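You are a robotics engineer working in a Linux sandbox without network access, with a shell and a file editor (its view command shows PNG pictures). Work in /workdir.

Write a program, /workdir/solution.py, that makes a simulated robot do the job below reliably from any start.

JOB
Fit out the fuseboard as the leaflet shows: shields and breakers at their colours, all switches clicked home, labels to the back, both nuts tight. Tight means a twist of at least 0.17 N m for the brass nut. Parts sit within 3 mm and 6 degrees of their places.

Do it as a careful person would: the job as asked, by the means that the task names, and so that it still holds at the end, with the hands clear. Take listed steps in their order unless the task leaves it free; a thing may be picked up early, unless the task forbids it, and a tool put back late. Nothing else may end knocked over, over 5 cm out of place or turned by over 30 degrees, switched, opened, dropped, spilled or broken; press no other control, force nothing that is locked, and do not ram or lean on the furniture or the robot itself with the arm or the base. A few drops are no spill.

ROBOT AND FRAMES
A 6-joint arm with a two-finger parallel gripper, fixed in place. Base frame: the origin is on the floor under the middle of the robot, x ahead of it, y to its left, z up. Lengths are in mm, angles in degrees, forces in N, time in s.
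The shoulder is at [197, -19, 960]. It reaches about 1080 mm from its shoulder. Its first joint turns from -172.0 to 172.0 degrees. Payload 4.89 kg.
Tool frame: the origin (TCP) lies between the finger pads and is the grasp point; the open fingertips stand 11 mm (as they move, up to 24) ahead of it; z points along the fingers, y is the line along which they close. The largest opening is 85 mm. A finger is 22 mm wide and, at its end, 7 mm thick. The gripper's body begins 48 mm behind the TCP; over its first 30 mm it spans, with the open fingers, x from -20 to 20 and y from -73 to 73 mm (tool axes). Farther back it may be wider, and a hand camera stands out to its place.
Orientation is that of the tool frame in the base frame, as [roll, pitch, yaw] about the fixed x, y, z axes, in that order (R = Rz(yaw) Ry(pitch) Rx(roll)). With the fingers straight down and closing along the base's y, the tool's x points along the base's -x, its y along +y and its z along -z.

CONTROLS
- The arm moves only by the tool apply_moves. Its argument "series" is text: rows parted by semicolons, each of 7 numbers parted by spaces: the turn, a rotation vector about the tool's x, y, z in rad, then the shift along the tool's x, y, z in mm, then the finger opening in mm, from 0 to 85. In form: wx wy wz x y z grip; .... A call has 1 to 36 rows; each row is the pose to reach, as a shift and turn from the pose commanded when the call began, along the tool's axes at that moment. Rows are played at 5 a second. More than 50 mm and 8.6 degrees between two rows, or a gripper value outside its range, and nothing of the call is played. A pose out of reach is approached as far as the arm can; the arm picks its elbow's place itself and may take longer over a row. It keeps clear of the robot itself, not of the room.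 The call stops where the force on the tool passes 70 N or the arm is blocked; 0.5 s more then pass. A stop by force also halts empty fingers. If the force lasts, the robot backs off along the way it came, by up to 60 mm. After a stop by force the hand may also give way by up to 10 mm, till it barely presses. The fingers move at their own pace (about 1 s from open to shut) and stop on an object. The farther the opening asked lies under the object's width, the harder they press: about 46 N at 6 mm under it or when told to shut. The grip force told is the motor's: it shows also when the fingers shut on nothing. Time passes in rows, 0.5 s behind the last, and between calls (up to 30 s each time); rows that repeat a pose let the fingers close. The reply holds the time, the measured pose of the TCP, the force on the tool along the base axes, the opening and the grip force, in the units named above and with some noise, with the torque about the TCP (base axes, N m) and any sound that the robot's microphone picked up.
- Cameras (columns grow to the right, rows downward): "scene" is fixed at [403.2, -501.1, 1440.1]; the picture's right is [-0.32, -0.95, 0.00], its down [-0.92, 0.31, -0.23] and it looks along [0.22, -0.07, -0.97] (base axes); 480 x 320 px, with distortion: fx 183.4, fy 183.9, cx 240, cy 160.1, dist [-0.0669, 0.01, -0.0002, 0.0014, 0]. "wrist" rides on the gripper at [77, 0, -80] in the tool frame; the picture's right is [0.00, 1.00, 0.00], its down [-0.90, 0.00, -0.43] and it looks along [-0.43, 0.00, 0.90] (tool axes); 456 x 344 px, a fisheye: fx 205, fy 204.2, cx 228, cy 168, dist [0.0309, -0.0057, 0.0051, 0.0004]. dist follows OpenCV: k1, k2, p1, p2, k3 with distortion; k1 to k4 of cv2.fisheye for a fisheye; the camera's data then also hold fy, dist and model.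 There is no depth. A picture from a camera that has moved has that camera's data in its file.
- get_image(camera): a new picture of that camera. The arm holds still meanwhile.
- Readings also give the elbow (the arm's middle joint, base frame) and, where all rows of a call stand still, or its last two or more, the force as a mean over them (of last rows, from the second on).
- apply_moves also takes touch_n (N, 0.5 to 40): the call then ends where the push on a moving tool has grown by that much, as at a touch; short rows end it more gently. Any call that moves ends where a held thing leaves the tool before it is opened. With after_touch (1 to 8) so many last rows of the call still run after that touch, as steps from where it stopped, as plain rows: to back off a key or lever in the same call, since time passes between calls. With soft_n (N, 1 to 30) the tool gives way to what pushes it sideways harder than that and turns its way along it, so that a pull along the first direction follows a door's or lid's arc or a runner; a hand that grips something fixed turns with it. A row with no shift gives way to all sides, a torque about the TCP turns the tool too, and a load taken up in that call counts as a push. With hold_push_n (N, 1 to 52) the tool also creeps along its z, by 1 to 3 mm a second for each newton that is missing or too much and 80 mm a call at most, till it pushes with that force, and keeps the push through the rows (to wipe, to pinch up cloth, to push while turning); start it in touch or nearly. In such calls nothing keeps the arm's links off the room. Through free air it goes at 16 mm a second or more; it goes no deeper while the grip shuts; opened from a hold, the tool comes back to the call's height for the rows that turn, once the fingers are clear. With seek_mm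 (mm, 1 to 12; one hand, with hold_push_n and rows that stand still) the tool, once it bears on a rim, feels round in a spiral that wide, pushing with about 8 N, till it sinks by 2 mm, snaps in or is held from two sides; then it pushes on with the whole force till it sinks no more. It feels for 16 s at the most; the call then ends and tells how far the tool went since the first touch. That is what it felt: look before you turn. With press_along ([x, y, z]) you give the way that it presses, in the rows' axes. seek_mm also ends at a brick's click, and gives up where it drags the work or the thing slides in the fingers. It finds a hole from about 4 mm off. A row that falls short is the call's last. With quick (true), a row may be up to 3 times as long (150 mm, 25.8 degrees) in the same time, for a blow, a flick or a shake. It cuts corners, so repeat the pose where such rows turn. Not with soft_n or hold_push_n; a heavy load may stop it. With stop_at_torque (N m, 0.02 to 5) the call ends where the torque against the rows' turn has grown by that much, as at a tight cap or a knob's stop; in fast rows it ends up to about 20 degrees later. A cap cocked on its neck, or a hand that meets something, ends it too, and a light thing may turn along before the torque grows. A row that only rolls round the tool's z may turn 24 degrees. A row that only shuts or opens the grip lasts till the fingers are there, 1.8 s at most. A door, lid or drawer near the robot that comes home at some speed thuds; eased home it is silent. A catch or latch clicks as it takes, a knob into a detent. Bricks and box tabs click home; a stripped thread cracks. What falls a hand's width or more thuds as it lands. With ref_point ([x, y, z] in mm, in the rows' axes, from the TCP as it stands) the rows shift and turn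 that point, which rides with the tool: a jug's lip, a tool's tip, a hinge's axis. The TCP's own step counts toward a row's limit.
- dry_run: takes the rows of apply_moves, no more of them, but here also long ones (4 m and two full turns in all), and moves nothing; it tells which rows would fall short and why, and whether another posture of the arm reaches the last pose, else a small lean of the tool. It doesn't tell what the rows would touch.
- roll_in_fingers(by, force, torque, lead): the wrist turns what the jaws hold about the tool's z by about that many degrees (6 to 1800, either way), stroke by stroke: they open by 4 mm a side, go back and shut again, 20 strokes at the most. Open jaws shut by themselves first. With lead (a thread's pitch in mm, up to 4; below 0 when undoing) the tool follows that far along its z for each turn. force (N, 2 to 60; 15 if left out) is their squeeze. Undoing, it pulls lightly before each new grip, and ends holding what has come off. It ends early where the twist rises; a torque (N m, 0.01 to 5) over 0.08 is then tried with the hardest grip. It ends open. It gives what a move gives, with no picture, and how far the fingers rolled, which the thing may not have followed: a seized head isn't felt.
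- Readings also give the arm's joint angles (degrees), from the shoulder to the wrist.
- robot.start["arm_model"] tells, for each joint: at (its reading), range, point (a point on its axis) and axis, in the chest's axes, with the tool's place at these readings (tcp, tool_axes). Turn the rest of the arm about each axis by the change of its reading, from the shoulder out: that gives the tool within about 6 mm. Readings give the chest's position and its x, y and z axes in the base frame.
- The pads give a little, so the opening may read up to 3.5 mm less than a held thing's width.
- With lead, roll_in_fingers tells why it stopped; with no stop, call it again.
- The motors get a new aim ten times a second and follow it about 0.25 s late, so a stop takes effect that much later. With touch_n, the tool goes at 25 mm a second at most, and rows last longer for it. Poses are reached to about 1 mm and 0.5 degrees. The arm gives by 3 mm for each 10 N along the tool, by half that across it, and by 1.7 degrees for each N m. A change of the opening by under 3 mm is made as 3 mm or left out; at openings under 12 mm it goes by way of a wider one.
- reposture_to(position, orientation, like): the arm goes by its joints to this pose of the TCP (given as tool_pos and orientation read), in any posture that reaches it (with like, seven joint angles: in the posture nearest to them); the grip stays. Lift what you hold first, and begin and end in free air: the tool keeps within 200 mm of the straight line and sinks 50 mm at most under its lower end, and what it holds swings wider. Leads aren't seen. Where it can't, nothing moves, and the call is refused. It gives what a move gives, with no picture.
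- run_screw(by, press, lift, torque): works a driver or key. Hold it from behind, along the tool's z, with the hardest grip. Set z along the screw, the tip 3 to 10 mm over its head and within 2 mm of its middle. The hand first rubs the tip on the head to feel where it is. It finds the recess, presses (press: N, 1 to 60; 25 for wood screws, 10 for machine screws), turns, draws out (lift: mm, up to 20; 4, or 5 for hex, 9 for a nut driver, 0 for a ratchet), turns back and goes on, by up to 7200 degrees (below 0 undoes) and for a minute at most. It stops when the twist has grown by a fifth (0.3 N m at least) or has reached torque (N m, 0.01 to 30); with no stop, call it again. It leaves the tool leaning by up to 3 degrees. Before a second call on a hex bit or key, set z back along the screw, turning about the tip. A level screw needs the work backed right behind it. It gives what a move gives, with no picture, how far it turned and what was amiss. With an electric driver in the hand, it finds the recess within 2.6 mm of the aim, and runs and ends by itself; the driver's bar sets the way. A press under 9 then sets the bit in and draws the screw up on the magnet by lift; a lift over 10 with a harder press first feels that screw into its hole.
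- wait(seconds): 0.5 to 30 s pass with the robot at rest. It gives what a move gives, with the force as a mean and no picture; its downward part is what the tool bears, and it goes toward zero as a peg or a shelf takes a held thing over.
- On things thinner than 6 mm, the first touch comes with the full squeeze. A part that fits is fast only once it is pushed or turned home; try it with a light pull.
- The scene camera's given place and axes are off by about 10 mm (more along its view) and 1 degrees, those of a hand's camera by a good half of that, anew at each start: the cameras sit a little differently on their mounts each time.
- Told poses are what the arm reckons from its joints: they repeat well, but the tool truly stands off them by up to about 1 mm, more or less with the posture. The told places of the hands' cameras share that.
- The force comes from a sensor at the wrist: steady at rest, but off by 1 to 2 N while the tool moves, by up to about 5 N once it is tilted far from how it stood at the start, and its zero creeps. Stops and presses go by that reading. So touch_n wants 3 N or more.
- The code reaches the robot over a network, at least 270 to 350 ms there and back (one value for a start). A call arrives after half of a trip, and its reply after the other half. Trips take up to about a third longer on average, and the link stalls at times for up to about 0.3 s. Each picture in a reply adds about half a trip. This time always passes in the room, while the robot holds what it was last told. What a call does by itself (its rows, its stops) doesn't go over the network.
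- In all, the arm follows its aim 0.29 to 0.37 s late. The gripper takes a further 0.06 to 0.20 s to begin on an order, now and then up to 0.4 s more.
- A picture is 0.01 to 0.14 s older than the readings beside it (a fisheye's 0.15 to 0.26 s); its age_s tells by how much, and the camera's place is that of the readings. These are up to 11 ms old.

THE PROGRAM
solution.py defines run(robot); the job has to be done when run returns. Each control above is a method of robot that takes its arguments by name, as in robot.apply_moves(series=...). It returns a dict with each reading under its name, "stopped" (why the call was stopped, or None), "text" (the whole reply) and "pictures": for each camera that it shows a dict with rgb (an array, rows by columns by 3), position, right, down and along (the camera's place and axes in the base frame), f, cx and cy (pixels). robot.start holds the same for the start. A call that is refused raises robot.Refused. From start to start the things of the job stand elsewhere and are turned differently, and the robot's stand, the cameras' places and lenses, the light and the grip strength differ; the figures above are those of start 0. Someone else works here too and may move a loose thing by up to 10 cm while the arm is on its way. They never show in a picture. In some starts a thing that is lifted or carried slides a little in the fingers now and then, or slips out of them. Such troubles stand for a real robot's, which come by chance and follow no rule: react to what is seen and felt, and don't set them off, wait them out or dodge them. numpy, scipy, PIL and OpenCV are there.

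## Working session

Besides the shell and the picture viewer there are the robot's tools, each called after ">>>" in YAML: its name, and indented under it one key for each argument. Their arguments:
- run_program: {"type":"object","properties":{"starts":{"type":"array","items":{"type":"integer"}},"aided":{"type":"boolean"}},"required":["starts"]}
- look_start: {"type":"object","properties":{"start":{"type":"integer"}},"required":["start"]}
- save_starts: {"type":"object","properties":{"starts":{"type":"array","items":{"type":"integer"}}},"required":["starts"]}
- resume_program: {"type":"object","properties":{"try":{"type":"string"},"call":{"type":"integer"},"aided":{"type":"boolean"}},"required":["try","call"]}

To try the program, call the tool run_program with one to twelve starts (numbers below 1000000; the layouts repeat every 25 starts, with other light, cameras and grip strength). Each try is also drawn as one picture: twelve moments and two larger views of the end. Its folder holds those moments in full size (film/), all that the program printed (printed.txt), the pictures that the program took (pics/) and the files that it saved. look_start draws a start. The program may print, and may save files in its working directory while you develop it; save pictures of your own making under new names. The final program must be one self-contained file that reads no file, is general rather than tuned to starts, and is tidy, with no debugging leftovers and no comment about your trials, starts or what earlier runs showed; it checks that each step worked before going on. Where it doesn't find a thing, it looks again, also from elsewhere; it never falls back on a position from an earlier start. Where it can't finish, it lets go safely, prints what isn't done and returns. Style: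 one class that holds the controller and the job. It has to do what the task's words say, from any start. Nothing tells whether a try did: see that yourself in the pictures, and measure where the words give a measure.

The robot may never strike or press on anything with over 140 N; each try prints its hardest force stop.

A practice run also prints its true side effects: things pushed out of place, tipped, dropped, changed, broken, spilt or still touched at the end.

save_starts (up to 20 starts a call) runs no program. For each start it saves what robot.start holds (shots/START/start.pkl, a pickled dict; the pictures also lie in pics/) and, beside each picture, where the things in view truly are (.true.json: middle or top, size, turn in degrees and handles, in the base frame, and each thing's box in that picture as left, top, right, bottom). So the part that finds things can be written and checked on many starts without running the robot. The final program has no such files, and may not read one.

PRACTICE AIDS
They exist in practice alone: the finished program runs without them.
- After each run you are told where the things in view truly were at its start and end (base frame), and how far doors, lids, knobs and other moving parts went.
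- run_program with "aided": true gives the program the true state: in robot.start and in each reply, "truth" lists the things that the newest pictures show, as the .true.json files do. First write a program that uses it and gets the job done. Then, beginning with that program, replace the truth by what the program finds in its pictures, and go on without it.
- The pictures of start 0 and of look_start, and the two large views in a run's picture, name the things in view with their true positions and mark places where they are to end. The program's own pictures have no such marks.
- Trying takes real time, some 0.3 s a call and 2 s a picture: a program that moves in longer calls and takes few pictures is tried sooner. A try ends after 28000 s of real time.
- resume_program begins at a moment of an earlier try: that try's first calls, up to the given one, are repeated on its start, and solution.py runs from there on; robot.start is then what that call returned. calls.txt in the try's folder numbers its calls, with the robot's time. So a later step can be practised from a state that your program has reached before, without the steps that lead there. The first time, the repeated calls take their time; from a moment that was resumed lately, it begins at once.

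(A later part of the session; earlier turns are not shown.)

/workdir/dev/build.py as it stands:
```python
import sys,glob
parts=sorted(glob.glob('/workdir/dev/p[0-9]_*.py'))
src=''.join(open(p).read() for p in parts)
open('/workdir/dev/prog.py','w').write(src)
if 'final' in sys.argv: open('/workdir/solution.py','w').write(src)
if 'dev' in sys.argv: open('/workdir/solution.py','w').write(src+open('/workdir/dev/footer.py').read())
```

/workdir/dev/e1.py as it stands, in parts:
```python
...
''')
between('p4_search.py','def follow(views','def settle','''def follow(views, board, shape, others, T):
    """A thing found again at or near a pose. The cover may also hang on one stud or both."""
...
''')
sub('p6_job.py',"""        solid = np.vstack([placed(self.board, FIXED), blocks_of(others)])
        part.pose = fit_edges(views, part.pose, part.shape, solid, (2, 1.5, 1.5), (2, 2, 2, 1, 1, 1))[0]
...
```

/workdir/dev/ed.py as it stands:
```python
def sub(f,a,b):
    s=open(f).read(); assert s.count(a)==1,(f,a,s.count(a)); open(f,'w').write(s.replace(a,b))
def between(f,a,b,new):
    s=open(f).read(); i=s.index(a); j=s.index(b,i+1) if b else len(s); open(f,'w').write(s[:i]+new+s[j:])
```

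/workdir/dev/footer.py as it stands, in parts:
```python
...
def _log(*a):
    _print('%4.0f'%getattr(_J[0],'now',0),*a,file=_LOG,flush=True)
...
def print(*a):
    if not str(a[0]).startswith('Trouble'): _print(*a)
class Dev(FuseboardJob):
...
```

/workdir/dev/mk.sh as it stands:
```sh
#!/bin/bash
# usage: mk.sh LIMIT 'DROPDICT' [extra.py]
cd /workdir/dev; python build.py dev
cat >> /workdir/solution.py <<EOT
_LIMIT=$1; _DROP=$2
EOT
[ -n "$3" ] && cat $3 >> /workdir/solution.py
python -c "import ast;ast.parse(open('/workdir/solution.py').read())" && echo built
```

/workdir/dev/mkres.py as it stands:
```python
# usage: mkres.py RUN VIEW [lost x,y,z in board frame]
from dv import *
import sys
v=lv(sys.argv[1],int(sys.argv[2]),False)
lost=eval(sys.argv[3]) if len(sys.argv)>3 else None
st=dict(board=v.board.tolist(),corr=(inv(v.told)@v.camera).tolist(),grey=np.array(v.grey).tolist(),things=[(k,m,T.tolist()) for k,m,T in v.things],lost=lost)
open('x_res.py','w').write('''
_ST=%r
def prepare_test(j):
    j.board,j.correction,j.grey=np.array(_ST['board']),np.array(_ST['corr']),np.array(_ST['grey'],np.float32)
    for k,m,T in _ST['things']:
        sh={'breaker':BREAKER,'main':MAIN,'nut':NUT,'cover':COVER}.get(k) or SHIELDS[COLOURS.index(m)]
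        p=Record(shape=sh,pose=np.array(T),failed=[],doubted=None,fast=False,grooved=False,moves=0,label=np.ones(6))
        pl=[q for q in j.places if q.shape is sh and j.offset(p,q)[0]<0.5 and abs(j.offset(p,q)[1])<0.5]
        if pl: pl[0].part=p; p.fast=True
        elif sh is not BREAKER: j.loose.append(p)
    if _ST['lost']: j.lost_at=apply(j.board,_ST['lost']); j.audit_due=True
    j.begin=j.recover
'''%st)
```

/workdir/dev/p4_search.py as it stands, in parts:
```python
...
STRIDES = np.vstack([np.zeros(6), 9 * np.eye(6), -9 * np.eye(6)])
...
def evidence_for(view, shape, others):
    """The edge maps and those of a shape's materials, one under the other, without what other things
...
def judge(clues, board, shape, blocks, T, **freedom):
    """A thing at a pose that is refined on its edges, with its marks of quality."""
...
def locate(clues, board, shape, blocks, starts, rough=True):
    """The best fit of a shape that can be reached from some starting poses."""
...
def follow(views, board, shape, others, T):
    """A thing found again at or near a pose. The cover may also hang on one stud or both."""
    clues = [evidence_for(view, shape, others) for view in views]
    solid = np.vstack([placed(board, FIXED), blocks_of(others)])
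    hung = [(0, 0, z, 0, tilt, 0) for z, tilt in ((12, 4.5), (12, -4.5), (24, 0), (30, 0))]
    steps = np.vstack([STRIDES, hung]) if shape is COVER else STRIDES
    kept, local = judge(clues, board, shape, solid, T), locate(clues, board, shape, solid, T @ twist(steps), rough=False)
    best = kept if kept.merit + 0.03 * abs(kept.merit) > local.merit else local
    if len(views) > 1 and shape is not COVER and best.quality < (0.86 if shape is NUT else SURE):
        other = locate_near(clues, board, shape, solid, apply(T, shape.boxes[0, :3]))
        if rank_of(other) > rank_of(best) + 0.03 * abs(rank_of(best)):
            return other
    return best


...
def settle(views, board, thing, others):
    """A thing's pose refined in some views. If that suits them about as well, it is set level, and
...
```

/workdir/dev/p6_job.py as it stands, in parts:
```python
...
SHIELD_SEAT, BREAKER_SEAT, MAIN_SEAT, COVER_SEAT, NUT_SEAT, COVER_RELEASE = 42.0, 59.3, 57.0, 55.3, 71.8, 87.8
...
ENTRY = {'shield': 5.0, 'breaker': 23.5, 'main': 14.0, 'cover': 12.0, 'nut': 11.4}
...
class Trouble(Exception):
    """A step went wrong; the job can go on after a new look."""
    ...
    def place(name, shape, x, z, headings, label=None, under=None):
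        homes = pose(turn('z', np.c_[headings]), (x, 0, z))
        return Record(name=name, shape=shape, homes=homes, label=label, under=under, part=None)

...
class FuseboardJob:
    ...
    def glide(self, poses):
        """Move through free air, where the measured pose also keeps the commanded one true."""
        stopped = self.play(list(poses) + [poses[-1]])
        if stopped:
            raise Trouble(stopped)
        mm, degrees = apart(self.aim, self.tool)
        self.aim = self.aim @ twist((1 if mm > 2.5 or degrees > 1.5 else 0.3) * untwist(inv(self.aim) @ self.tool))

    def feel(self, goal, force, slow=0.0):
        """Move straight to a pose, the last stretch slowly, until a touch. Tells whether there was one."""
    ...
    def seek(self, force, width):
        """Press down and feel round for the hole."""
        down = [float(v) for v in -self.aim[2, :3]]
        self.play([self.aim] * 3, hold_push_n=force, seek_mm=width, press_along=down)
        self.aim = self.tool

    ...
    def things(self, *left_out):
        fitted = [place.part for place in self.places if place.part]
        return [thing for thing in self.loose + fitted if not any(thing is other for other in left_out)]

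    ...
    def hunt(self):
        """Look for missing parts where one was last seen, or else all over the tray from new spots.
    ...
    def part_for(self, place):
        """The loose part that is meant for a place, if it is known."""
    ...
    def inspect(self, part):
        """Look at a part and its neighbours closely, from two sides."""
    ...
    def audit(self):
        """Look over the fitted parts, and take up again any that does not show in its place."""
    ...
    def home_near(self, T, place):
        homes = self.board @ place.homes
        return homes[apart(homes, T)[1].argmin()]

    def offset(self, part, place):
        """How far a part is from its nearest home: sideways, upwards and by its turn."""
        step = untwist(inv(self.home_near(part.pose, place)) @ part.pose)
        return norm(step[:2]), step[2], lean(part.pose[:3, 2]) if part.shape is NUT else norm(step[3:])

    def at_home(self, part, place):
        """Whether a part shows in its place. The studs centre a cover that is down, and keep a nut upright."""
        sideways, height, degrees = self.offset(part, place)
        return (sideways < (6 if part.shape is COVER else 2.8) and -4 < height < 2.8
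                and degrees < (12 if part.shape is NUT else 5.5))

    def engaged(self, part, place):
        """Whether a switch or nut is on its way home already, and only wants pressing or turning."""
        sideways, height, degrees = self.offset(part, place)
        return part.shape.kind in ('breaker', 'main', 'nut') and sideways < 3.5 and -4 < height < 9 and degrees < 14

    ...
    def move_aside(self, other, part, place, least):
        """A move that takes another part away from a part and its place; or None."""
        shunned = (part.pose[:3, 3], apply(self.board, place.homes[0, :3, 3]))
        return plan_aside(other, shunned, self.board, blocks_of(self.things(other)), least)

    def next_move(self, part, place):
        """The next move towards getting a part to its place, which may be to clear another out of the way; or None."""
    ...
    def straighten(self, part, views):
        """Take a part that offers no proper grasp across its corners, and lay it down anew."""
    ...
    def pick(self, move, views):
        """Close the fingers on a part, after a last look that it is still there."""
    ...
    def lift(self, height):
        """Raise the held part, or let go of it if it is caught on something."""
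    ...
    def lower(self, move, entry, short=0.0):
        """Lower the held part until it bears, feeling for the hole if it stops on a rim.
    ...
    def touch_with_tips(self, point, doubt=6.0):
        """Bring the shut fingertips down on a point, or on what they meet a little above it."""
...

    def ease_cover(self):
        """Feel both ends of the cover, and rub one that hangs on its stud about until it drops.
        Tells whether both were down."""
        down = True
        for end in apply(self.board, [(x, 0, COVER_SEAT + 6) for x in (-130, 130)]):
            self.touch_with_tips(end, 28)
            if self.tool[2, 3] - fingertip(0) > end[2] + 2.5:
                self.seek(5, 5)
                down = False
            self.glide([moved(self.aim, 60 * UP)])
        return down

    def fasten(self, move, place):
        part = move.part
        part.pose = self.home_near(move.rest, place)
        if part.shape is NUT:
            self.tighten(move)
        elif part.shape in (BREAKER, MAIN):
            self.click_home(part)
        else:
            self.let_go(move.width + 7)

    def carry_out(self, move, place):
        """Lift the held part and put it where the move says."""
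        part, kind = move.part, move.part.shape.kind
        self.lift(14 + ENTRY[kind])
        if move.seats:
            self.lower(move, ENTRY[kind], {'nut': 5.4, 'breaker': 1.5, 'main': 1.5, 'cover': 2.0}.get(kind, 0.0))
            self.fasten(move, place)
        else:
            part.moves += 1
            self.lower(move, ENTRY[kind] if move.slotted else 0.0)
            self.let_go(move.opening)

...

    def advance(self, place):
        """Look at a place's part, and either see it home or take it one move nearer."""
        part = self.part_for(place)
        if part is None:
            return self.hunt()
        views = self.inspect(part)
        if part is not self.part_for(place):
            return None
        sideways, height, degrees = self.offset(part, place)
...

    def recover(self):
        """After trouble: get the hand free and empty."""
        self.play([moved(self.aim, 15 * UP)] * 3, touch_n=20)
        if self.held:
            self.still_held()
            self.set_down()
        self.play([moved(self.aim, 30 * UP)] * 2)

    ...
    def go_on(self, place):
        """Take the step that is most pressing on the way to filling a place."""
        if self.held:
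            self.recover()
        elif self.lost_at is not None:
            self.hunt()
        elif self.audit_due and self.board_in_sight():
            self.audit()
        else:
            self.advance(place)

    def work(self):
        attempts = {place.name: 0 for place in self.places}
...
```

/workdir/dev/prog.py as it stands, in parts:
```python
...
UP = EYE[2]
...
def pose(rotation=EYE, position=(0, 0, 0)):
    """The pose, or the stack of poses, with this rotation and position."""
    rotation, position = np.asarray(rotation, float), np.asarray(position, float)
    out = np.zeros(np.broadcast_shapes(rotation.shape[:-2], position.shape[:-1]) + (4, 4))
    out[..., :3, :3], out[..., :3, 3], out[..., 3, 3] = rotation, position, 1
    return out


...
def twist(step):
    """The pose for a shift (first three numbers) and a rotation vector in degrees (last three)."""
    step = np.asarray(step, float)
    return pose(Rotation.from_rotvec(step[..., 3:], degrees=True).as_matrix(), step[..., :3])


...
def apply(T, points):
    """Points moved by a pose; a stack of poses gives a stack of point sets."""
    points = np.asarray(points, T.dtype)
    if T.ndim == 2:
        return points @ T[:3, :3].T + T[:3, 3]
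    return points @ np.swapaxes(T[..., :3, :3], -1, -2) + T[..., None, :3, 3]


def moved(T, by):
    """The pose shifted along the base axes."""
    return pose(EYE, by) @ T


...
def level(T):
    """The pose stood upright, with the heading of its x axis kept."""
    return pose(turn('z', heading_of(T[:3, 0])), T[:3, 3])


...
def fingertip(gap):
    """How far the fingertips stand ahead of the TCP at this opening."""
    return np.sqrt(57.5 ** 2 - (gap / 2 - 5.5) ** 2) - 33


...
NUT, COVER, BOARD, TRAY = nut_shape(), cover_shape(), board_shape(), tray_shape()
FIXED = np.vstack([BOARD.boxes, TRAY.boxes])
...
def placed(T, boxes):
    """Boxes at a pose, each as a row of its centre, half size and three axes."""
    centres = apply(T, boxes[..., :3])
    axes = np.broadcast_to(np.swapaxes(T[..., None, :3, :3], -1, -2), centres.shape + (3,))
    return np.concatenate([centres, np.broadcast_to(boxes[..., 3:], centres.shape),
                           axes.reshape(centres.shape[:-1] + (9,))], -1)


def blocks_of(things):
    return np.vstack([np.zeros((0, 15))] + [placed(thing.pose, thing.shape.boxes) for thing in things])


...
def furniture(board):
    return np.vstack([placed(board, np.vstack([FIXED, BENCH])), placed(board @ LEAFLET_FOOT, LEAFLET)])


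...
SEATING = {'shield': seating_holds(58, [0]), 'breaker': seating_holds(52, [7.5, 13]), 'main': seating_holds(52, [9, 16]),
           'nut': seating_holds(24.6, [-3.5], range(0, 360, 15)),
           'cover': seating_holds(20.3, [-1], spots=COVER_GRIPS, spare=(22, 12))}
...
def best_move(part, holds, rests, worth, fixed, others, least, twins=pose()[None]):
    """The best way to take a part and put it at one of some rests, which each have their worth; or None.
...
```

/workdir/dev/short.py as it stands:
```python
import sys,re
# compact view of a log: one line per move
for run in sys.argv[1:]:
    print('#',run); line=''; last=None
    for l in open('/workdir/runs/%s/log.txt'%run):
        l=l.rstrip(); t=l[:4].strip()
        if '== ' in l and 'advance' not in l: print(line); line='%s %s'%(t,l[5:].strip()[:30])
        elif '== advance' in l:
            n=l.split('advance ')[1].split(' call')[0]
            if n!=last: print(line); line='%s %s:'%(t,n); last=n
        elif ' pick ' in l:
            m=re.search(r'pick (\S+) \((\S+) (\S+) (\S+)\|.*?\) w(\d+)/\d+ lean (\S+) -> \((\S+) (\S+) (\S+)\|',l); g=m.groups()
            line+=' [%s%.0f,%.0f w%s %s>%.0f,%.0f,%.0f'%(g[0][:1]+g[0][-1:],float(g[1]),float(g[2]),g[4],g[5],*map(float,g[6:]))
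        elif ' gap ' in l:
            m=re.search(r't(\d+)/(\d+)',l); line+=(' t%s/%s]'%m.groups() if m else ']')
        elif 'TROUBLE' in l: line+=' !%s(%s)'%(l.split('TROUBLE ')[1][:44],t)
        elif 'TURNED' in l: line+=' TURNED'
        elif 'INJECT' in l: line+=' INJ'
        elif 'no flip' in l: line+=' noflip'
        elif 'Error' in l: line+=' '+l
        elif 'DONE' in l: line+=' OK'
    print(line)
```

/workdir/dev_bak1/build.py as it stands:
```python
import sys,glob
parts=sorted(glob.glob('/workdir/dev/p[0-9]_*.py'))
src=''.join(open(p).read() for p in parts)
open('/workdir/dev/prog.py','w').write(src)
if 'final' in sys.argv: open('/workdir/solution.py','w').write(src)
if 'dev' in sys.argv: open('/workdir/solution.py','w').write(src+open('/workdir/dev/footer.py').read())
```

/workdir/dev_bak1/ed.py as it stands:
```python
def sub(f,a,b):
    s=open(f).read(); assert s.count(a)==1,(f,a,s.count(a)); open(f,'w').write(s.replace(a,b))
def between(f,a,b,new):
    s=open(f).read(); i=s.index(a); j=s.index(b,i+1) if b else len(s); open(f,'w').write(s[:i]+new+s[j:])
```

```bash
cd /workdir/dev && cat > t_tmp.py <<'EOF'
from ed import *
between('p4_search.py','    hung = [(0, 0, z, 0, tilt, 0)','    if len(views) > 1 and shape is not COVER','''    kept, local = judge(clues, board, shape, solid, T), locate(clues, board, shape, solid, T @ twist(STRIDES), False)
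    if shape is COVER:
        hung = [judge(clues, board, shape, solid, T @ twist((0, 0, z, 0, tilt, 0)))
                for z, tilt in ((12, 4.5), (12, -4.5), (24, 0), (36, 0))]
        return max([kept, local] + hung, key=lambda option: option.quality + 0.02 * (option is kept))
    best = kept if kept.merit + 0.03 * abs(kept.merit) > local.merit else local
''')
sub('p4_search.py','if len(views) > 1 and shape is not COVER and best','if len(views) > 1 and best')
between('p6_job.py','    def ease_cover(','    def fasten(','''    def ease_cover(self):
        """Feel that both ends of the cover are down. One that hangs on its stud is rubbed about until it drops."""
        hung = False
        for end in apply(self.board, [(x, 0, COVER_SEAT + 6) for x in (-130, 130)]):
            self.touch_with_tips(end, 28)
            if self.tool[2, 3] - fingertip(0) > end[2] + 2.5:
                self.seek(5, 5)
                hung = True
            self.glide([moved(self.aim, 60 * UP)])
        if hung:
            raise Trouble('the cover hung on a stud')

''')
sub('p6_job.py','''        self.lift(14 + ENTRY[kind])
        if move.seats:''','''        self.lift(14 + ENTRY[kind])
        part.moves = 0 if move.seats else part.moves + 1
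        if move.seats:''')
sub('p6_job.py','''            part.moves += 1
            self.lower(move, ENTRY''','''            self.lower(move, ENTRY''')
between('p6_job.py','    def advance(self, place):','    def recover(self):','''    def fitted(self, part, place):
        """Whether a part is home and fast. Where the cover only looks nearly so, the fingertips decide."""
        if self.at_home(part, place):
            return part.fast or part.shape.kind in ('shield', 'cover')
        sideways, height, degrees = self.offset(part, place)
        if part.shape is not COVER or sideways > 9 or height > 29 or degrees > 16 or part.moves > 2:
            return False
        part.pose, part.moves = self.home_near(part.pose, place), part.moves + 1
        self.ease_cover()
        return True

    def drive_home(self, part, place, views):
        """Press or turn a part that is engaged in its place."""
        height = self.offset(part, place)[1]
        part.pose = moved(self.home_near(part.pose, place), height * UP)
        move = best_move(part, SEATING[part.shape.kind], part.pose[None], np.zeros(1), furniture(self.board),
                         blocks_of(self.things(part)), -1.5)
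        if move is None:
            raise Trouble(f'no grasp for the {place.name}')
        self.pick(move, views)
        self.feel(moved(self.aim, -(height + 1) * UP), 4, 10)
        self.fasten(move, place)

    def move_on(self, part, place, views):
        """Take a loose part one move nearer to its place, or clear another out of its way."""
        part.pose = settle(views, self.board, part, self.things(part))
        move = self.next_move(part, place)
        if move and move.part is not part:
            part, blocked, views = move.part, part, self.inspect(move.part)
            part.pose = settle(views, self.board, part, self.things(part))
            move = self.move_aside(part, blocked, place, 1.2) or self.move_aside(part, blocked, place, -1.5)
        if move:
            self.pick(move, views)
            self.carry_out(move, place)
        else:
            self.straighten(part, views)

    def advance(self, place):
        """Look at a place's part, and either see it home or take it one step nearer."""
        part = self.part_for(place)
        views = self.inspect(part)
        if part is not self.part_for(place):
            return
        if self.fitted(part, place):
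            self.loose, place.part = [thing for thing in self.loose if thing is not part], part
            part.pose, part.moves, self.surveys = self.home_near(part.pose, place), 0, 0
            self.audit_due |= place.name in ('white shield', 'main switch', 'right nut')
        elif self.engaged(part, place):
            self.drive_home(part, place, views)
        else:
            self.move_on(part, place, views)

''')
sub('p6_job.py','''            self.audit()
        else:
            self.advance(place)''','''            self.audit()
        elif self.part_for(place) is None:
            self.hunt()
        else:
            self.advance(place)''')
EOF
python t_tmp.py; python build.py; python t_reg.py '02[056]_start*' cover 2>&1 | tail -32
```

```text
start14 cover [163, 164] q 0.80->0.88 [-0.9  1.  55.6] err [-0.3  0.8  0.3] t1/0
start18 cover [138, 139] q 0.76->0.84 [-0.9  0.7 56.7] err [-0.3  1.1  1.3] t1/0
start23 cover [139, 140] q 0.76->0.83 [ 1.1 -0.3 55.7] err [-0.7 -0.5  0.4] t1/0
start26 cover [178, 177, 179, 176] q 0.72->0.85 [ -38.7 -129.2   53.6] err [ 0.2 -0.1 -0.5] t22/22
start26 cover [187, 186, 197, 195] q 0.62->0.80 [ -38.4 -129.2   53.1] err [ 0.5 -0.2 -0.9] t22/22
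start26 cover [216, 215, 214, 217] q 0.69->0.82 [ -38.7 -129.1   53.6] err [ 0.2 -0.  -0.4] t22/22
start26 cover [225, 235, 226, 233] q 0.63->0.80 [ -38.8 -129.2   53.1] err [ 0.1 -0.2 -0.9] t22/22
start26 cover [254, 252, 253, 255] q 0.70->0.82 [ -38.6 -129.1   53.5] err [ 0.3 -0.1 -0.5] t22/22
start26 cover [273, 272, 274, 271] q 0.72->0.85 [ -38.6 -129.2   53.5] err [ 0.3 -0.2 -0.6] t22/22
start26 cover [282, 281, 292, 290] q 0.63->0.80 [ -38.5 -129.3   53.2] err [ 0.4 -0.2 -0.9] t22/22
start26 cover [311, 310, 309, 312] q 0.68->0.81 [ -38.6 -129.1   53.5] err [ 0.3 -0.1 -0.5] t22/22
start26 cover [320, 330, 321, 328] q 0.61->0.78 [ -38.7 -129.4   53.3] err [ 0.2 -0.3 -0.7] t23/22
start26 cover [349, 347, 348, 350] q 0.70->0.83 [ -38.8 -129.3   53.5] err [ 0.1 -0.2 -0.5] t22/22
start26 cover [368, 367, 369, 366] q 0.72->0.85 [ -38.7 -129.2   53.5] err [ 0.2 -0.2 -0.5] t22/22
start26 cover [377, 376, 387, 385] q 0.62->0.79 [ -38.4 -129.4   53.2] err [ 0.5 -0.3 -0.8] t23/22
start8 cover [130, 131] q 0.76->0.83 [-0.1  0.2 56.4] err [ 0.1 -0.4  1.3] t1/0
start9 cover [144, 145] q 0.71->0.77 [-0.4  0.2 55.8] err [-0.   0.1  0.5] t0/0
start15 cover [287, 288] q 0.39->0.14 [ 2.1  8.8 35.3] err [ -0.6  19.6 -36.6] t32/36
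start15 cover [23, 24] q 0.77->0.81 [-1.5  3.1 63.8] err [-0.6 -0.9  0.2] t3/0
start15 cover [25, 26] q 0.73->0.73 [-0.   5.9 71. ] err [-1.3  1.9  9.5] t9/0
start15 cover [36, 37] q 0.70->0.70 [-1.6  1.1 62.9] err [-1.1  0.1  7.6] t15/0
start15 cover [38, 39] q 0.76->0.77 [-1.8  3.4 65.9] err [-1.2  1.   7.2] t8/0
start15 cover [42, 43] q 0.71->0.72 [ 0.4  6.4 72.8] err [-1.9  2.7 12.1] t11/0
start15 cover [50, 51] q 0.74->0.74 [-3.   5.6 73.3] err [-0.6  0.5  8. ] t9/0
start15 cover [53, 54] q 0.71->0.71 [-2.4  6.3 70.6] err [-1.3  2.4 13.4] t11/0
start15 cover [59, 60] q 0.70->0.70 [-1.8  1.1 62.9] err [-0.6 -0.6  7.7] t13/0
start15 cover [61, 62] q 0.73->0.77 [-1.9  4.  66.8] err [0.6 0.  3.7] t6/0
start15 cover [63, 64] q 0.69->0.73 [-0.3  6.4 72.8] err [-0.6  2.9 12.9] t11/0
start15 cover [66, 67] q 0.72->0.72 [-1.9  1.1 63.1] err [-0.   0.2  7.9] t13/0
146 [0.813, 0.833, 3.179]
```

```bash
cd /workdir/dev && cp x_res.py x_a.py && cat >> x_a.py <<'EOF'
_co=Dev.carry_out; _once=[0]
def _co2(s,move,place):
    if move.part.shape is COVER and move.seats and not _once[0]:
        _once[0]=1; move.rest=move.rest@twist([3,0,0,0,0,0.5]); _log('## OFFSET')
    _co(s,move,place)
Dev.carry_out=_co2
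_ad=Dev.advance
def _ad2(s,place):
    if place.shape is NUT: s.ease_cover(); raise RuntimeError('enough')
    _ad(s,place)
Dev.advance=_ad2
EOF
./mk.sh 2100 "{}" x_a.py
```

```text
built
```

>>> resume_program:
  try: "025_start15"
  call: 767
  aided: true

```text
start 15: the program ran to its end; ended at 1812 s after 66 calls; force stops 0; side effects: none; picture: runs/027_start15/film.png
truly, at the start (base frame, mm): green shield middle [656.0, -325.0, 758.0], turned -50.0 degrees; red shield middle [526.0, -408.0, 758.0], turned -135.0 degrees; yellow shield middle [499.0, -263.0, 758.0], turned -157.0 degrees; blue shield middle [563.0, -215.0, 755.0], turned 25.0 degrees; orange shield middle [587.0, -362.0, 758.0], turned 94.0 degrees; white shield middle [444.0, -291.0, 758.0], turned 66.0 degrees; cover frame middle [305.0, -506.0, 757.0], turned -135.0 degrees; green-labelled breaker middle [200.0, -805.0, 787.0], turned -135.0 degrees; red-labelled breaker middle [167.0, -691.0, 787.0], turned -138.0 degrees; yellow-labelled breaker middle [157.0, -847.0, 787.0], turned -135.0 degrees; blue-labelled breaker middle [72.0, -763.0, 787.0], turned -135.0 degrees; orange-labelled breaker middle [76.0, -637.0, 763.0], turned -41.0 degrees; white-labelled breaker middle [242.0, -763.0, 787.0], turned -135.0 degrees; main switch block middle [733.0, -378.0, 767.0], turned 45.0 degrees; brass nut middle [596.0, -451.0, 761.0], turned -135.0 degrees; brass nut middle [658.0, -467.0, 761.0], turned -39.0 degrees
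truly, at the end (base frame, mm): orange shield middle [403.0, -637.0, 793.0], turned 45.0 degrees; cover frame middle [420.0, -620.0, 806.0], turned -135.0 degrees; red-labelled breaker middle [467.0, -573.0, 811.0], turned -135.0 degrees; yellow-labelled breaker middle [446.0, -594.0, 811.0], turned -135.0 degrees; blue-labelled breaker middle [425.0, -615.0, 811.0], turned -136.0 degrees; orange-labelled breaker middle [403.0, -636.0, 811.0], turned -135.0 degrees; white-labelled breaker middle [382.0, -658.0, 811.0], turned -135.0 degrees; main switch block middle [353.0, -687.0, 808.0], turned -135.0 degrees; spare fuseboard middle [411.0, -612.0, 787.0], turned -135.0 degrees; grey work board middle [368.0, -570.0, 758.0], turned -135.0 degrees; leaflet middle [597.0, -751.0, 873.0], turned -132.0 degrees
          ^^^^^^^^^^^^^^^^^^^^^^^^^^^^
RuntimeError: enough

robot 1812 s, real 166 s, cpu 13 s, 47 calls, 20 pics
```

```bash
cd /workdir/dev; grep -v "NEWLINE\|follow breaker\|follow main" ../runs/027_start15/log.txt | cut -c1-170 | head -70
```

```text
1646 == hunt True
1663     search cover want 1: q0.72(0.4 -12.4 72.8|38 -0 0)
1663 == advance cover frame call 13
1678     follow cover v[6, 7] q0.65 a29897 (0.1 -12.3 72.9|38 -0 0) moved 0.4/0.4 ERR(-0 -0 -1 t38/36)
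1678     not home cover frame [12.3 17.6 37.7]
1678 == straighten
1678   pick cover (0.1 -12.3 72.9|38 -0 0) w23/31 lean 0/0 -> (0.1 -12.3 72.9|38 -0 0)
1683     follow cover v[8] q0.51 a13223 (0.0 -12.6 72.4|37 0 0) moved 0.5/0.7 ERR(-0 -1 -2 t37/36)
1691     gap 23.9 (0.0 -12.4 72.9|37 -0 0)  ERR(-0 -0 -1 t37/36)
1695 == set_down
1703     call (35.0 -127.6 55.4) F [ 1.1 -0.6 -2.3] g 23.9 row 23: TOUCH; the commanded pose now lies on the row's line
1706 == audit
1718     refit [-0.1   0.08  0.03]
1718 == advance cover frame call 33
1729     follow cover v[12, 13] q0.66 a27471 (0.5 -162.3 8.3|14 -1 -1) moved 16.6/9.9 ERR(-0 -2 2 t14/0)
1729   pick cover (0.6 -162.3 8.2|14 -1 -1) w20/42 lean 14/0 -> (-0.0 -0.0 87.8|-0 0 0)
1735     follow cover v[14] q0.88 a13944 (-0.4 -161.9 3.9|1 -1 -1) moved 4.4/12.6 ERR(-1 -1 -2 t1/0)
1735     gap 42.5 (0.6 -162.3 8.2|14 -1 -1)  ERR(-0 -2 2 t14/0)
1735 !! TROUBLE a cover seems to have moved
1739 == advance cover frame call 41
1748     follow cover v[15, 16] q0.90 a29939 (0.3 -161.4 4.0|0 -0 -0) moved 4.3/13.6 ERR(-0 -1 -2 t0/0)
1748   pick cover (0.4 -161.5 6.0|0 0 -0) w20/42 lean 0/0 -> (-0.0 -0.0 87.8|0 -0 0)
1754     follow cover v[17] q0.99 a13326 (-0.3 -161.8 4.8|1 -1 -0) moved 1.5/0.8 ERR(-1 -1 -1 t1/0)
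1762     gap 21.2 (0.4 -161.7 6.0|0 0 -0)  ERR(-0 -1 -0 t0/0)
1762 ## OFFSET
1768     follow_in_hand cover v18 q0.86 a14415 (2.7 0.3 123.9|-0 -0 1) moved 0.3/0.2 ERR(1 -0 -0 t0/0) prior ERR(1 -1 -0 t0/0)
1768     refit [-0.17 -0.25 -0.17]
1774     height -1.2 F-2.6
1774     height -1.2 F-2.6
1777 == advance cover frame call 57
1786     follow cover v[19, 20] q0.85 a25747 (-0.9 0.7 54.1|-1 -0 0) moved 1.6/0.9 ERR(1 -1 -1 t1/0)
1786    DONE cover frame [ 1.2 -1.2  0.9] 
1799     call (-130.0 0.5 85.0) F [ 1.5 -0.8 -0. ] g 0.0 row 26: TOUCH; the commanded pose now lies on the row's line
1810     call (130.4 0.1 85.3) F [ 1.2 -0.6 -0.3] g 0.0 row 26: TOUCH; the commanded pose now lies on the row's line
1812 !! TROUBLE enough
1812 Traceback (most recent call last):
  File "solution.py", line 2159, in run
    j.run()
    ~~~~~^^
  File "solution.py", line 2045, in run
    self.work()
    ~~~~~~~~~^^
  File "solution.py", line 2030, in work
    if not self.attempt(self.go_on, place):
           ~~~~~~~~~~~~^^^^^^^^^^^^^^^^^^^
  File "solution.py", line 2141, in attempt
    return super().attempt(g,*a)
           ~~~~~~~~~~~~~~~^^^^^^
  File "solution.py", line 2001, in attempt
    step(*arguments)
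    ~~~~^^^^^^^^^^^^
  File "solution.py", line 2137, in g
    try: step(*a)
         ~~~~^^^^
  File "solution.py", line 2021, in go_on
    self.advance(place)
    ~~~~~~~~~~~~^^^^^^^
  File "solution.py", line 2184, in _ad2
    if place.shape is NUT: s.ease_cover(); raise RuntimeError('enough')
                                           ^^^^^^^^^^^^^^^^^^^^^^^^^^^^
RuntimeError: enough
```

```bash
cd /workdir/dev && cat > t_tmp.py <<'EOF'
from ed import *
between('p4_search.py','''    """A thing found again at or near a pose.''','''    clues = [evidence_for(view, shape, others) for view in views]
    solid = np.vstack([placed(board, FIXED), blocks_of(others)])
    kept''','''    """A thing found again at or near a pose. The cover may also hang on its studs or have fallen flat."""
''')
between('p4_search.py','        hung = [judge(','    best = kept if kept.merit','''        hung = T @ twist([(0, 0, z, 0, tilt, 0) for z, tilt in ((12, 4.5), (12, -4.5), (24, 0), (36, 0))])
        flat = moved(level(T), (board[2, 3] + 6 - T[2, 3]) * UP)
        options = [kept, local] + [judge(clues, board, shape, solid, start) for start in (*hung, flat)]
        return max(options, key=lambda option: option.quality + 0.02 * (option is kept))
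''')
EOF
python t_tmp.py; python build.py
for r in 20 21 24; do grep -n "INJECT\|slipped" ../runs/025_start$r/log.txt | tail -2 | cut -c1-120; n=$(grep -n "slipped" ../runs/025_start$r/log.txt | tail -1 | cut -d: -f1); sed -n "$((n+1)),$((n+4))p" ../runs/025_start$r/log.txt | cut -c1-110; t=$(sed -n "${n}p" ../runs/025_start$r/log.txt | awk '{print $1}'); awk -v t=$t '$2>t-1 && $2<t+1' ../runs/025_start$r/calls.txt;  awk -v t=$t '$2<t && /get_image/' ../runs/025_start$r/calls.txt | wc -l; done
```

```text
306: 953 ## INJECT breaker (101.7 -7.9 124.8|-0 -0 -0)
307: 953 !! TROUBLE a breaker slipped out of the fingers
 956 == hunt True
 974     follow cover v[153, 154] q0.95 a19246 (0.3 -160.5 4.8|2 -0 0) moved 0.4/2.1 ERR(0 0 -1 t2/0)
 974     follow breaker v[150, 151, 154, 152] q0.90 a8896 (226.1 -19.2 35.9|1 -1 -3) moved 1.1/2.6 ERR(1 0 -0 
 974     search breaker want 1: 
466 952.9 s apply_moves
149
264: 864 ## INJECT main (23.7 4.6 144.9|0 0 -0)
265: 864 !! TROUBLE a main slipped out of the fingers
 868 == hunt True
 886     follow cover v[129, 128] q0.93 a18945 (33.0 -159.7 4.9|2 0 4) moved 0.6/1.8 ERR(-1 -1 -2 t2/0)
 886     follow nut v[127, 128] q0.89 a714 (-203.3 24.9 9.9|-3 -4 -43) moved 0.9/4.0 ERR(-0 -1 -1 t5/0)
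 886     search main want 1: 
406 864.4 s apply_moves
124
235: 793 ## INJECT breaker (31.0 -4.1 104.5|0 0 -0)
236: 793 !! TROUBLE a breaker slipped out of the fingers
 796 == hunt True
 813     follow cover v[152, 151] q0.97 a19715 (-0.3 -160.6 5.3|2 0 0) moved 0.7/2.5 ERR(-0 -1 -1 t2/0)
 813     follow breaker v[148, 152] q0.86 a4250 (228.7 -22.6 35.4|-1 -2 2) moved 3.7/2.5 ERR(1 0 -1 t2/0)
 813     search breaker want 1: 
400 792.6 s apply_moves
147
```

```bash
cd /workdir/dev && cat > x_stop.py <<'EOF'
_ad=Dev.advance
def _ad2(s,place):
    _ad(s,place)
    if place.part: s.audit(); _log('END',[p.name for p in s.places if not p.part]); s.places=[p for p in s.places if p.part]
Dev.advance=_ad2
EOF
python mkres.py 025_start20 150 '(101.7,-7.9,124.8)'; cat x_res.py x_stop.py > x_a.py; ./mk.sh 1700 "{}" x_a.py
```

```text
built
```

>>> resume_program:
  try: "025_start20"
  call: 466
  aided: true

```text
start 20: the program ran to its end; ended at 1129 s after 76 calls; force stops 0; side effects: none; picture: runs/028_start20/film.png
truly, at the start (base frame, mm): green shield middle [720.0, -236.0, 757.0], turned -57.0 degrees; red shield middle [597.0, -338.0, 758.0], turned -135.0 degrees; yellow shield middle [572.0, -228.0, 758.0], turned -135.0 degrees; blue shield middle [634.0, -134.0, 754.0], turned -21.0 degrees; orange shield middle [663.0, -302.0, 758.0], turned 67.0 degrees; white shield middle [529.0, -270.0, 758.0], turned -135.0 degrees; cover frame middle [376.0, -435.0, 757.0], turned -135.0 degrees; green-labelled breaker middle [271.0, -734.0, 787.0], turned -135.0 degrees; red-labelled breaker middle [265.0, -647.0, 786.0], turned 27.0 degrees; yellow-labelled breaker middle [228.0, -777.0, 787.0], turned -135.0 degrees; blue-labelled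 breaker middle [143.0, -692.0, 787.0], turned -135.0 degrees; orange-labelled breaker middle [186.0, -649.0, 787.0], turned -135.0 degrees; white-labelled breaker middle [313.0, -692.0, 787.0], turned -135.0 degrees; main switch block middle [794.0, -379.0, 770.0], turned -40.0 degrees; brass nut middle [667.0, -380.0, 761.0], turned -135.0 degrees; brass nut middle [710.0, -422.0, 761.0], turned -135.0 degrees
truly, at the end (base frame, mm): green shield middle [559.0, -480.0, 793.0], turned -135.0 degrees; red shield middle [538.0, -501.0, 793.0], turned -135.0 degrees; yellow shield middle [516.0, -522.0, 793.0], turned -135.0 degrees; blue shield middle [495.0, -544.0, 793.0], turned -135.0 degrees; orange shield middle [474.0, -565.0, 793.0], turned 45.0 degrees; white shield middle [453.0, -586.0, 793.0], turned -135.0 degrees; cover frame middle [376.0, -435.0, 757.0], turned -135.0 degrees; green-labelled breaker middle [559.0, -480.0, 811.0], turned -135.0 degrees; red-labelled breaker middle [538.0, -501.0, 811.0], turned -136.0 degrees; yellow-labelled breaker middle [517.0, -522.0, 811.0], turned -134.0 degrees; blue-labelled breaker middle [143.0, -692.0, 787.0], turned -135.0 degrees; orange-labelled breaker middle [186.0, -649.0, 787.0], turned -135.0 degrees; white-labelled breaker middle [316.0, -694.0, 787.0], turned -138.0 degrees; main switch block middle [794.0, -379.0, 770.0], turned -40.0 degrees; brass nut middle [667.0, -380.0, 761.0], turned -135.0 degrees; brass nut middle [710.0, -422.0, 761.0], turned -135.0 degrees
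The fuseboard is fitted out.
robot 1129 s, real 185 s, cpu 14 s, 54 calls, 23 pics
```

```bash
cd /workdir/dev; python short.py 028_start20; python mkres.py 025_start21 125 '(23.7,4.6,144.9)'; cat x_res.py x_stop.py > x_a.py; ./mk.sh 1600 "{}" x_a.py
```

```text
# 028_start20

956 == hunt True
973 yellow breaker: [br220,50 w24 18/60>-226,-183,26 t167/167] [br-226,-183 w24 45/45>226,-144,36 t90/90] [br227,-143 w52 0/0>-38,-0,59 t0/0] OK
1112 == audit
built
```

>>> resume_program:
  try: "025_start21"
  call: 406
  aided: true

```text
start 21: the program ran to its end; ended at 1060 s after 82 calls; force stops 0; side effects: none; picture: runs/029_start21/film.png
truly, at the start (base frame, mm): green shield middle [644.0, -219.0, 755.0], turned 3.0 degrees; red shield middle [526.0, -338.0, 758.0], turned -135.0 degrees; yellow shield middle [516.0, -231.0, 758.0], turned 174.0 degrees; blue shield middle [570.0, -170.0, 758.0], turned -22.0 degrees; orange shield middle [568.0, -295.0, 758.0], turned -135.0 degrees; white shield middle [459.0, -270.0, 758.0], turned -135.0 degrees; cover frame middle [283.0, -460.0, 757.0], turned -131.0 degrees; green-labelled breaker middle [200.0, -734.0, 787.0], turned -135.0 degrees; red-labelled breaker middle [157.0, -607.0, 787.0], turned -135.0 degrees; yellow-labelled breaker middle [157.0, -777.0, 787.0], turned -135.0 degrees; blue-labelled breaker middle [73.0, -692.0, 787.0], turned -135.0 degrees; orange-labelled breaker middle [81.0, -587.0, 763.0], turned 61.0 degrees; white-labelled breaker middle [242.0, -692.0, 787.0], turned -135.0 degrees; main switch block middle [727.0, -306.0, 768.0], turned 45.0 degrees; brass nut middle [581.0, -423.0, 761.0], turned 6.0 degrees; brass nut middle [669.0, -393.0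, 761.0], turned 4.0 degrees
truly, at the end (base frame, mm): green shield middle [488.0, -480.0, 793.0], turned 45.0 degrees; red shield middle [467.0, -501.0, 793.0], turned -135.0 degrees; yellow shield middle [446.0, -522.0, 793.0], turned -135.0 degrees; blue shield middle [425.0, -544.0, 793.0], turned -135.0 degrees; orange shield middle [404.0, -565.0, 793.0], turned -135.0 degrees; white shield middle [382.0, -586.0, 793.0], turned -135.0 degrees; cover frame middle [283.0, -460.0, 757.0], turned -131.0 degrees; green-labelled breaker middle [488.0, -480.0, 811.0], turned -135.0 degrees; red-labelled breaker middle [467.0, -501.0, 811.0], turned -135.0 degrees; yellow-labelled breaker middle [446.0, -523.0, 811.0], turned -135.0 degrees; blue-labelled breaker middle [425.0, -544.0, 811.0], turned -135.0 degrees; orange-labelled breaker middle [404.0, -565.0, 811.0], turned -135.0 degrees; white-labelled breaker middle [382.0, -586.0, 811.0], turned -135.0 degrees; main switch block middle [353.0, -615.0, 808.0], turned -135.0 degrees; brass nut middle [581.0, -424.0, 761.0], turned 6.0 degrees; brass nut middle [669.0, -393.0, 761.0], turned 4.0 degrees
The fuseboard is fitted out.
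robot 1060 s, real 179 s, cpu 12 s, 58 calls, 25 pics
```

```bash
cd /workdir/dev; python short.py 029_start21
```

```text
# 029_start21

868 == hunt True
885 == audit
897 main switch: [mn-153,126 w52 15/60>-320,-72,19 t159/159] [mn-320,-72 w52 30/60>-325,31,40 t90/90] [mn-325,31 w52 0/0>93,-0,57 t0/0] OK
1042 == audit
```

```bash
cd /workdir/dev && rm -rf ../dev_bak4 && mkdir ../dev_bak4 && cp *.py *.sh ../dev_bak4/ && cat > t_lint.py <<'EOF'
import ast,re,collections
src=open('prog.py').read(); t=ast.parse(src)
loads=collections.Counter()
for n in ast.walk(t):
    if isinstance(n,ast.Name) and isinstance(n.ctx,ast.Load): loads[n.id]+=1
    if isinstance(n,ast.Attribute) and isinstance(n.ctx,ast.Load): loads['.'+n.attr]+=1
for n in t.body:
    if isinstance(n,(ast.FunctionDef,ast.ClassDef)) and not loads[n.name]: print('unused',n.name)
    if isinstance(n,ast.Assign):
        for x in ast.walk(n):
            if isinstance(x,ast.Name) and isinstance(x.ctx,ast.Store) and not loads[x.id]: print('unused',x.id)
    if isinstance(n,(ast.Import,ast.ImportFrom)):
        for a in n.names:
            if not loads[a.asname or a.name]: print('unused import',a.name)
    if isinstance(n,ast.ClassDef):
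        for m in n.body:
            if isinstance(m,ast.FunctionDef) and not loads['.'+m.name]: print('unused method',m.name)
for f in ast.walk(t):
    if isinstance(f,ast.FunctionDef):
        L={x.id for x in ast.walk(f) if isinstance(x,ast.Name) and isinstance(x.ctx,ast.Load)}
        S={x.id for x in ast.walk(f) if isinstance(x,ast.Name) and isinstance(x.ctx,ast.Store)}|{a.arg for a in f.args.args}
        for v in S-L-{'_'}: print('unused local',f.name,v)
    if isinstance(f,ast.Call) and getattr(f.func,'id','')=='Record':
        for k in f.keywords:
            if k.arg and not loads['.'+k.arg]: print('unused field',k.arg)
for i,l in enumerate(src.split('\n'),1):
    if len(l)>120: print(i,len(l),l.strip())
EOF
python t_lint.py
```

```text
unused method __init__
unused run
unused field body
211 126 return np.c_[places, np.tile(np.r_[(b - a) / norm(b - a), facing, also_facing, rounded, norm(b - a) / count], (count, 1))]
306 122 skin = [band(12.3, z, 16, 26) for z in (-3.5, 2, 7.5)] + [band(8, -8.5, 10, 22), band(1.5, -10.5, 3, 30, -UP, 'dark')]
421 123 return (dot(offset, offset) < (width / 2 - 5 - border) ** 2) & (abs(pixels[..., 1] - height / 2) < height / 2 - border)
611 126 'yellow': [('any', (40.5, 66, 2.5), (0.3, 2, 0.04), (0.85, 9, 0.1)), ('mat', (38, 66, 3), (0.2, 2, 0.05), (0.8, 9, 0.1))],
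613 126 'orange': [('any', (11, 28, 2.5), (0.32, 2, 0.06), (1.08, 9, 0.12)), ('mat', (11, 31, 3), (0.45, 2, 0.2), (0.8, 9, 0.1))],
617 123 'brass': [('any', (37.5, 58, 2), (0.4, 2, 0.08), (0.5, 9, 0.1)), ('mat', (34, 58, 3), (0.2, 2, 0.08), (0.45, 9, 0.1))],
681 125 fit = np.minimum.reduce([np.minimum(x - low, high - x) / soft for x, (low, high, soft) in zip(features, limits)])
693 124 across = [np.sqrt(abs(float(s * s) * xx - float(2 * s * c) * xy + float(c * c) * yy)) for c, s, _ in spokes(12)[:6]]
707 125 limit = np.maximum(packed(1.0) - material_map(view, 'brown'), packed(0.0)) if covers and taken.any() else packed(0.0)
720 125 weight = (cv2.remap(clue.depth, pixels, None, cv2.INTER_NEAREST) > distance - 3) * (200 / np.maximum(distance, 130)) ** 2
822 127 quality = (suited / (area + 100) + 2 * edged / (length + 20) + share) / 3 - (sunk(board, T[None], shape)[0] + overlap) / 30
1123 126 room = np.minimum(room_of(placed(tools, finger_boxes(width + extra)), placed(pose(), shape.boxes[shape is NUT:])),
1125 128 rows += [(tool, width, width + extra, value + 0.1 * extra) for tool, value in zip(tools[room > 2], merit[room > 2])]
1145 121 SEATING = {'shield': seating_holds(58, [0]), 'breaker': seating_holds(52, [7.5, 13]), 'main': seating_holds(52, [9, 16]),
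1207 122 spots = {'breaker': [(x + dx, y, RACK_TOP) for x, y in RACKS for dx in (-60, 0, 60)], 'main': [(*HOLDER, HOLDER_TOP)]}
1219 125 rating = np.where(room > part.shape.boxes[0, 3:].max() + 10, room - norm(spots - part.pose[:3, 3], axis=1) / 30, -np.inf)
1270 122 obstacles, holds, goals, worth = np.vstack([fixed, others]), SEATING[shape.kind], homes, vacancy(shape, homes, others)
1277 128 if all(np.isinf(ease_at(T @ handling.pose, handling.boxes, obstacles, least)).all() for T in part.pose @ TWINS[shape.kind]):
1283 136 onward = holds.merit + (ease_table(holds, shape, goals[useful], obstacles, least) + worth[useful, None]).max(0, initial=-np.inf)
1286 125 worth[vacant] += (ease_table(holds, shape, staging.rests[vacant], obstacles, least) + onward).max(1, initial=-np.inf)
1386 124 CALIBRATION_VIEWS = (((-70, -70, 260), -90, 0), ((0, -190, 210), -90, 30), ((60, -40, 240), 0, 0), ((170, -40, 200), 0, 25),
1391 127 SEARCH_POINTS = np.array([(x, y, z) for x in range(-520, 400, 8) for y in range(-256, 230, 8) for z in (5, 20, 35, 50, 70, 100)
1423 124 propped = [turn('y', tilt) for tilt in (-27, -18, -9, 9, 18, 27)] + [turn('x', tilt) for tilt in (-50, -25, 25, 50)]
1450 126 self.clicks += any(row.startswith('heard') and ('snap' in row or 'click' in row) for row in reply['text'].split('\n'))
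1458 125 series = '; '.join(' '.join(f'{v:.5f}' for v in (*np.radians(step[3:]), *step[:3], self.grip)) for step in steps)
1607 121 near = [view for view in nearest_views(views, part.pose[:3, 3], 4) if apart(view.camera, part.pose)[0] < 300]
1611 127 missing = sum(place.shape is shape for place in self.places) - sum(thing.shape is shape for thing in self.things())
1624 124 spots, points = middle + (0, -45) + 85 * spokes(5)[:, :2], points[norm((points - lost_at)[:, :2], axis=1) < 230]
1628 121 self.take_stock(self.survey(spots, 220 if any(thing.shape is COVER for thing in self.things()) else 290), points)
1634 126 parts = sorted((part for part in self.loose if part.shape is place.shape), key=lambda part: apart(home, part.pose)[0])
```

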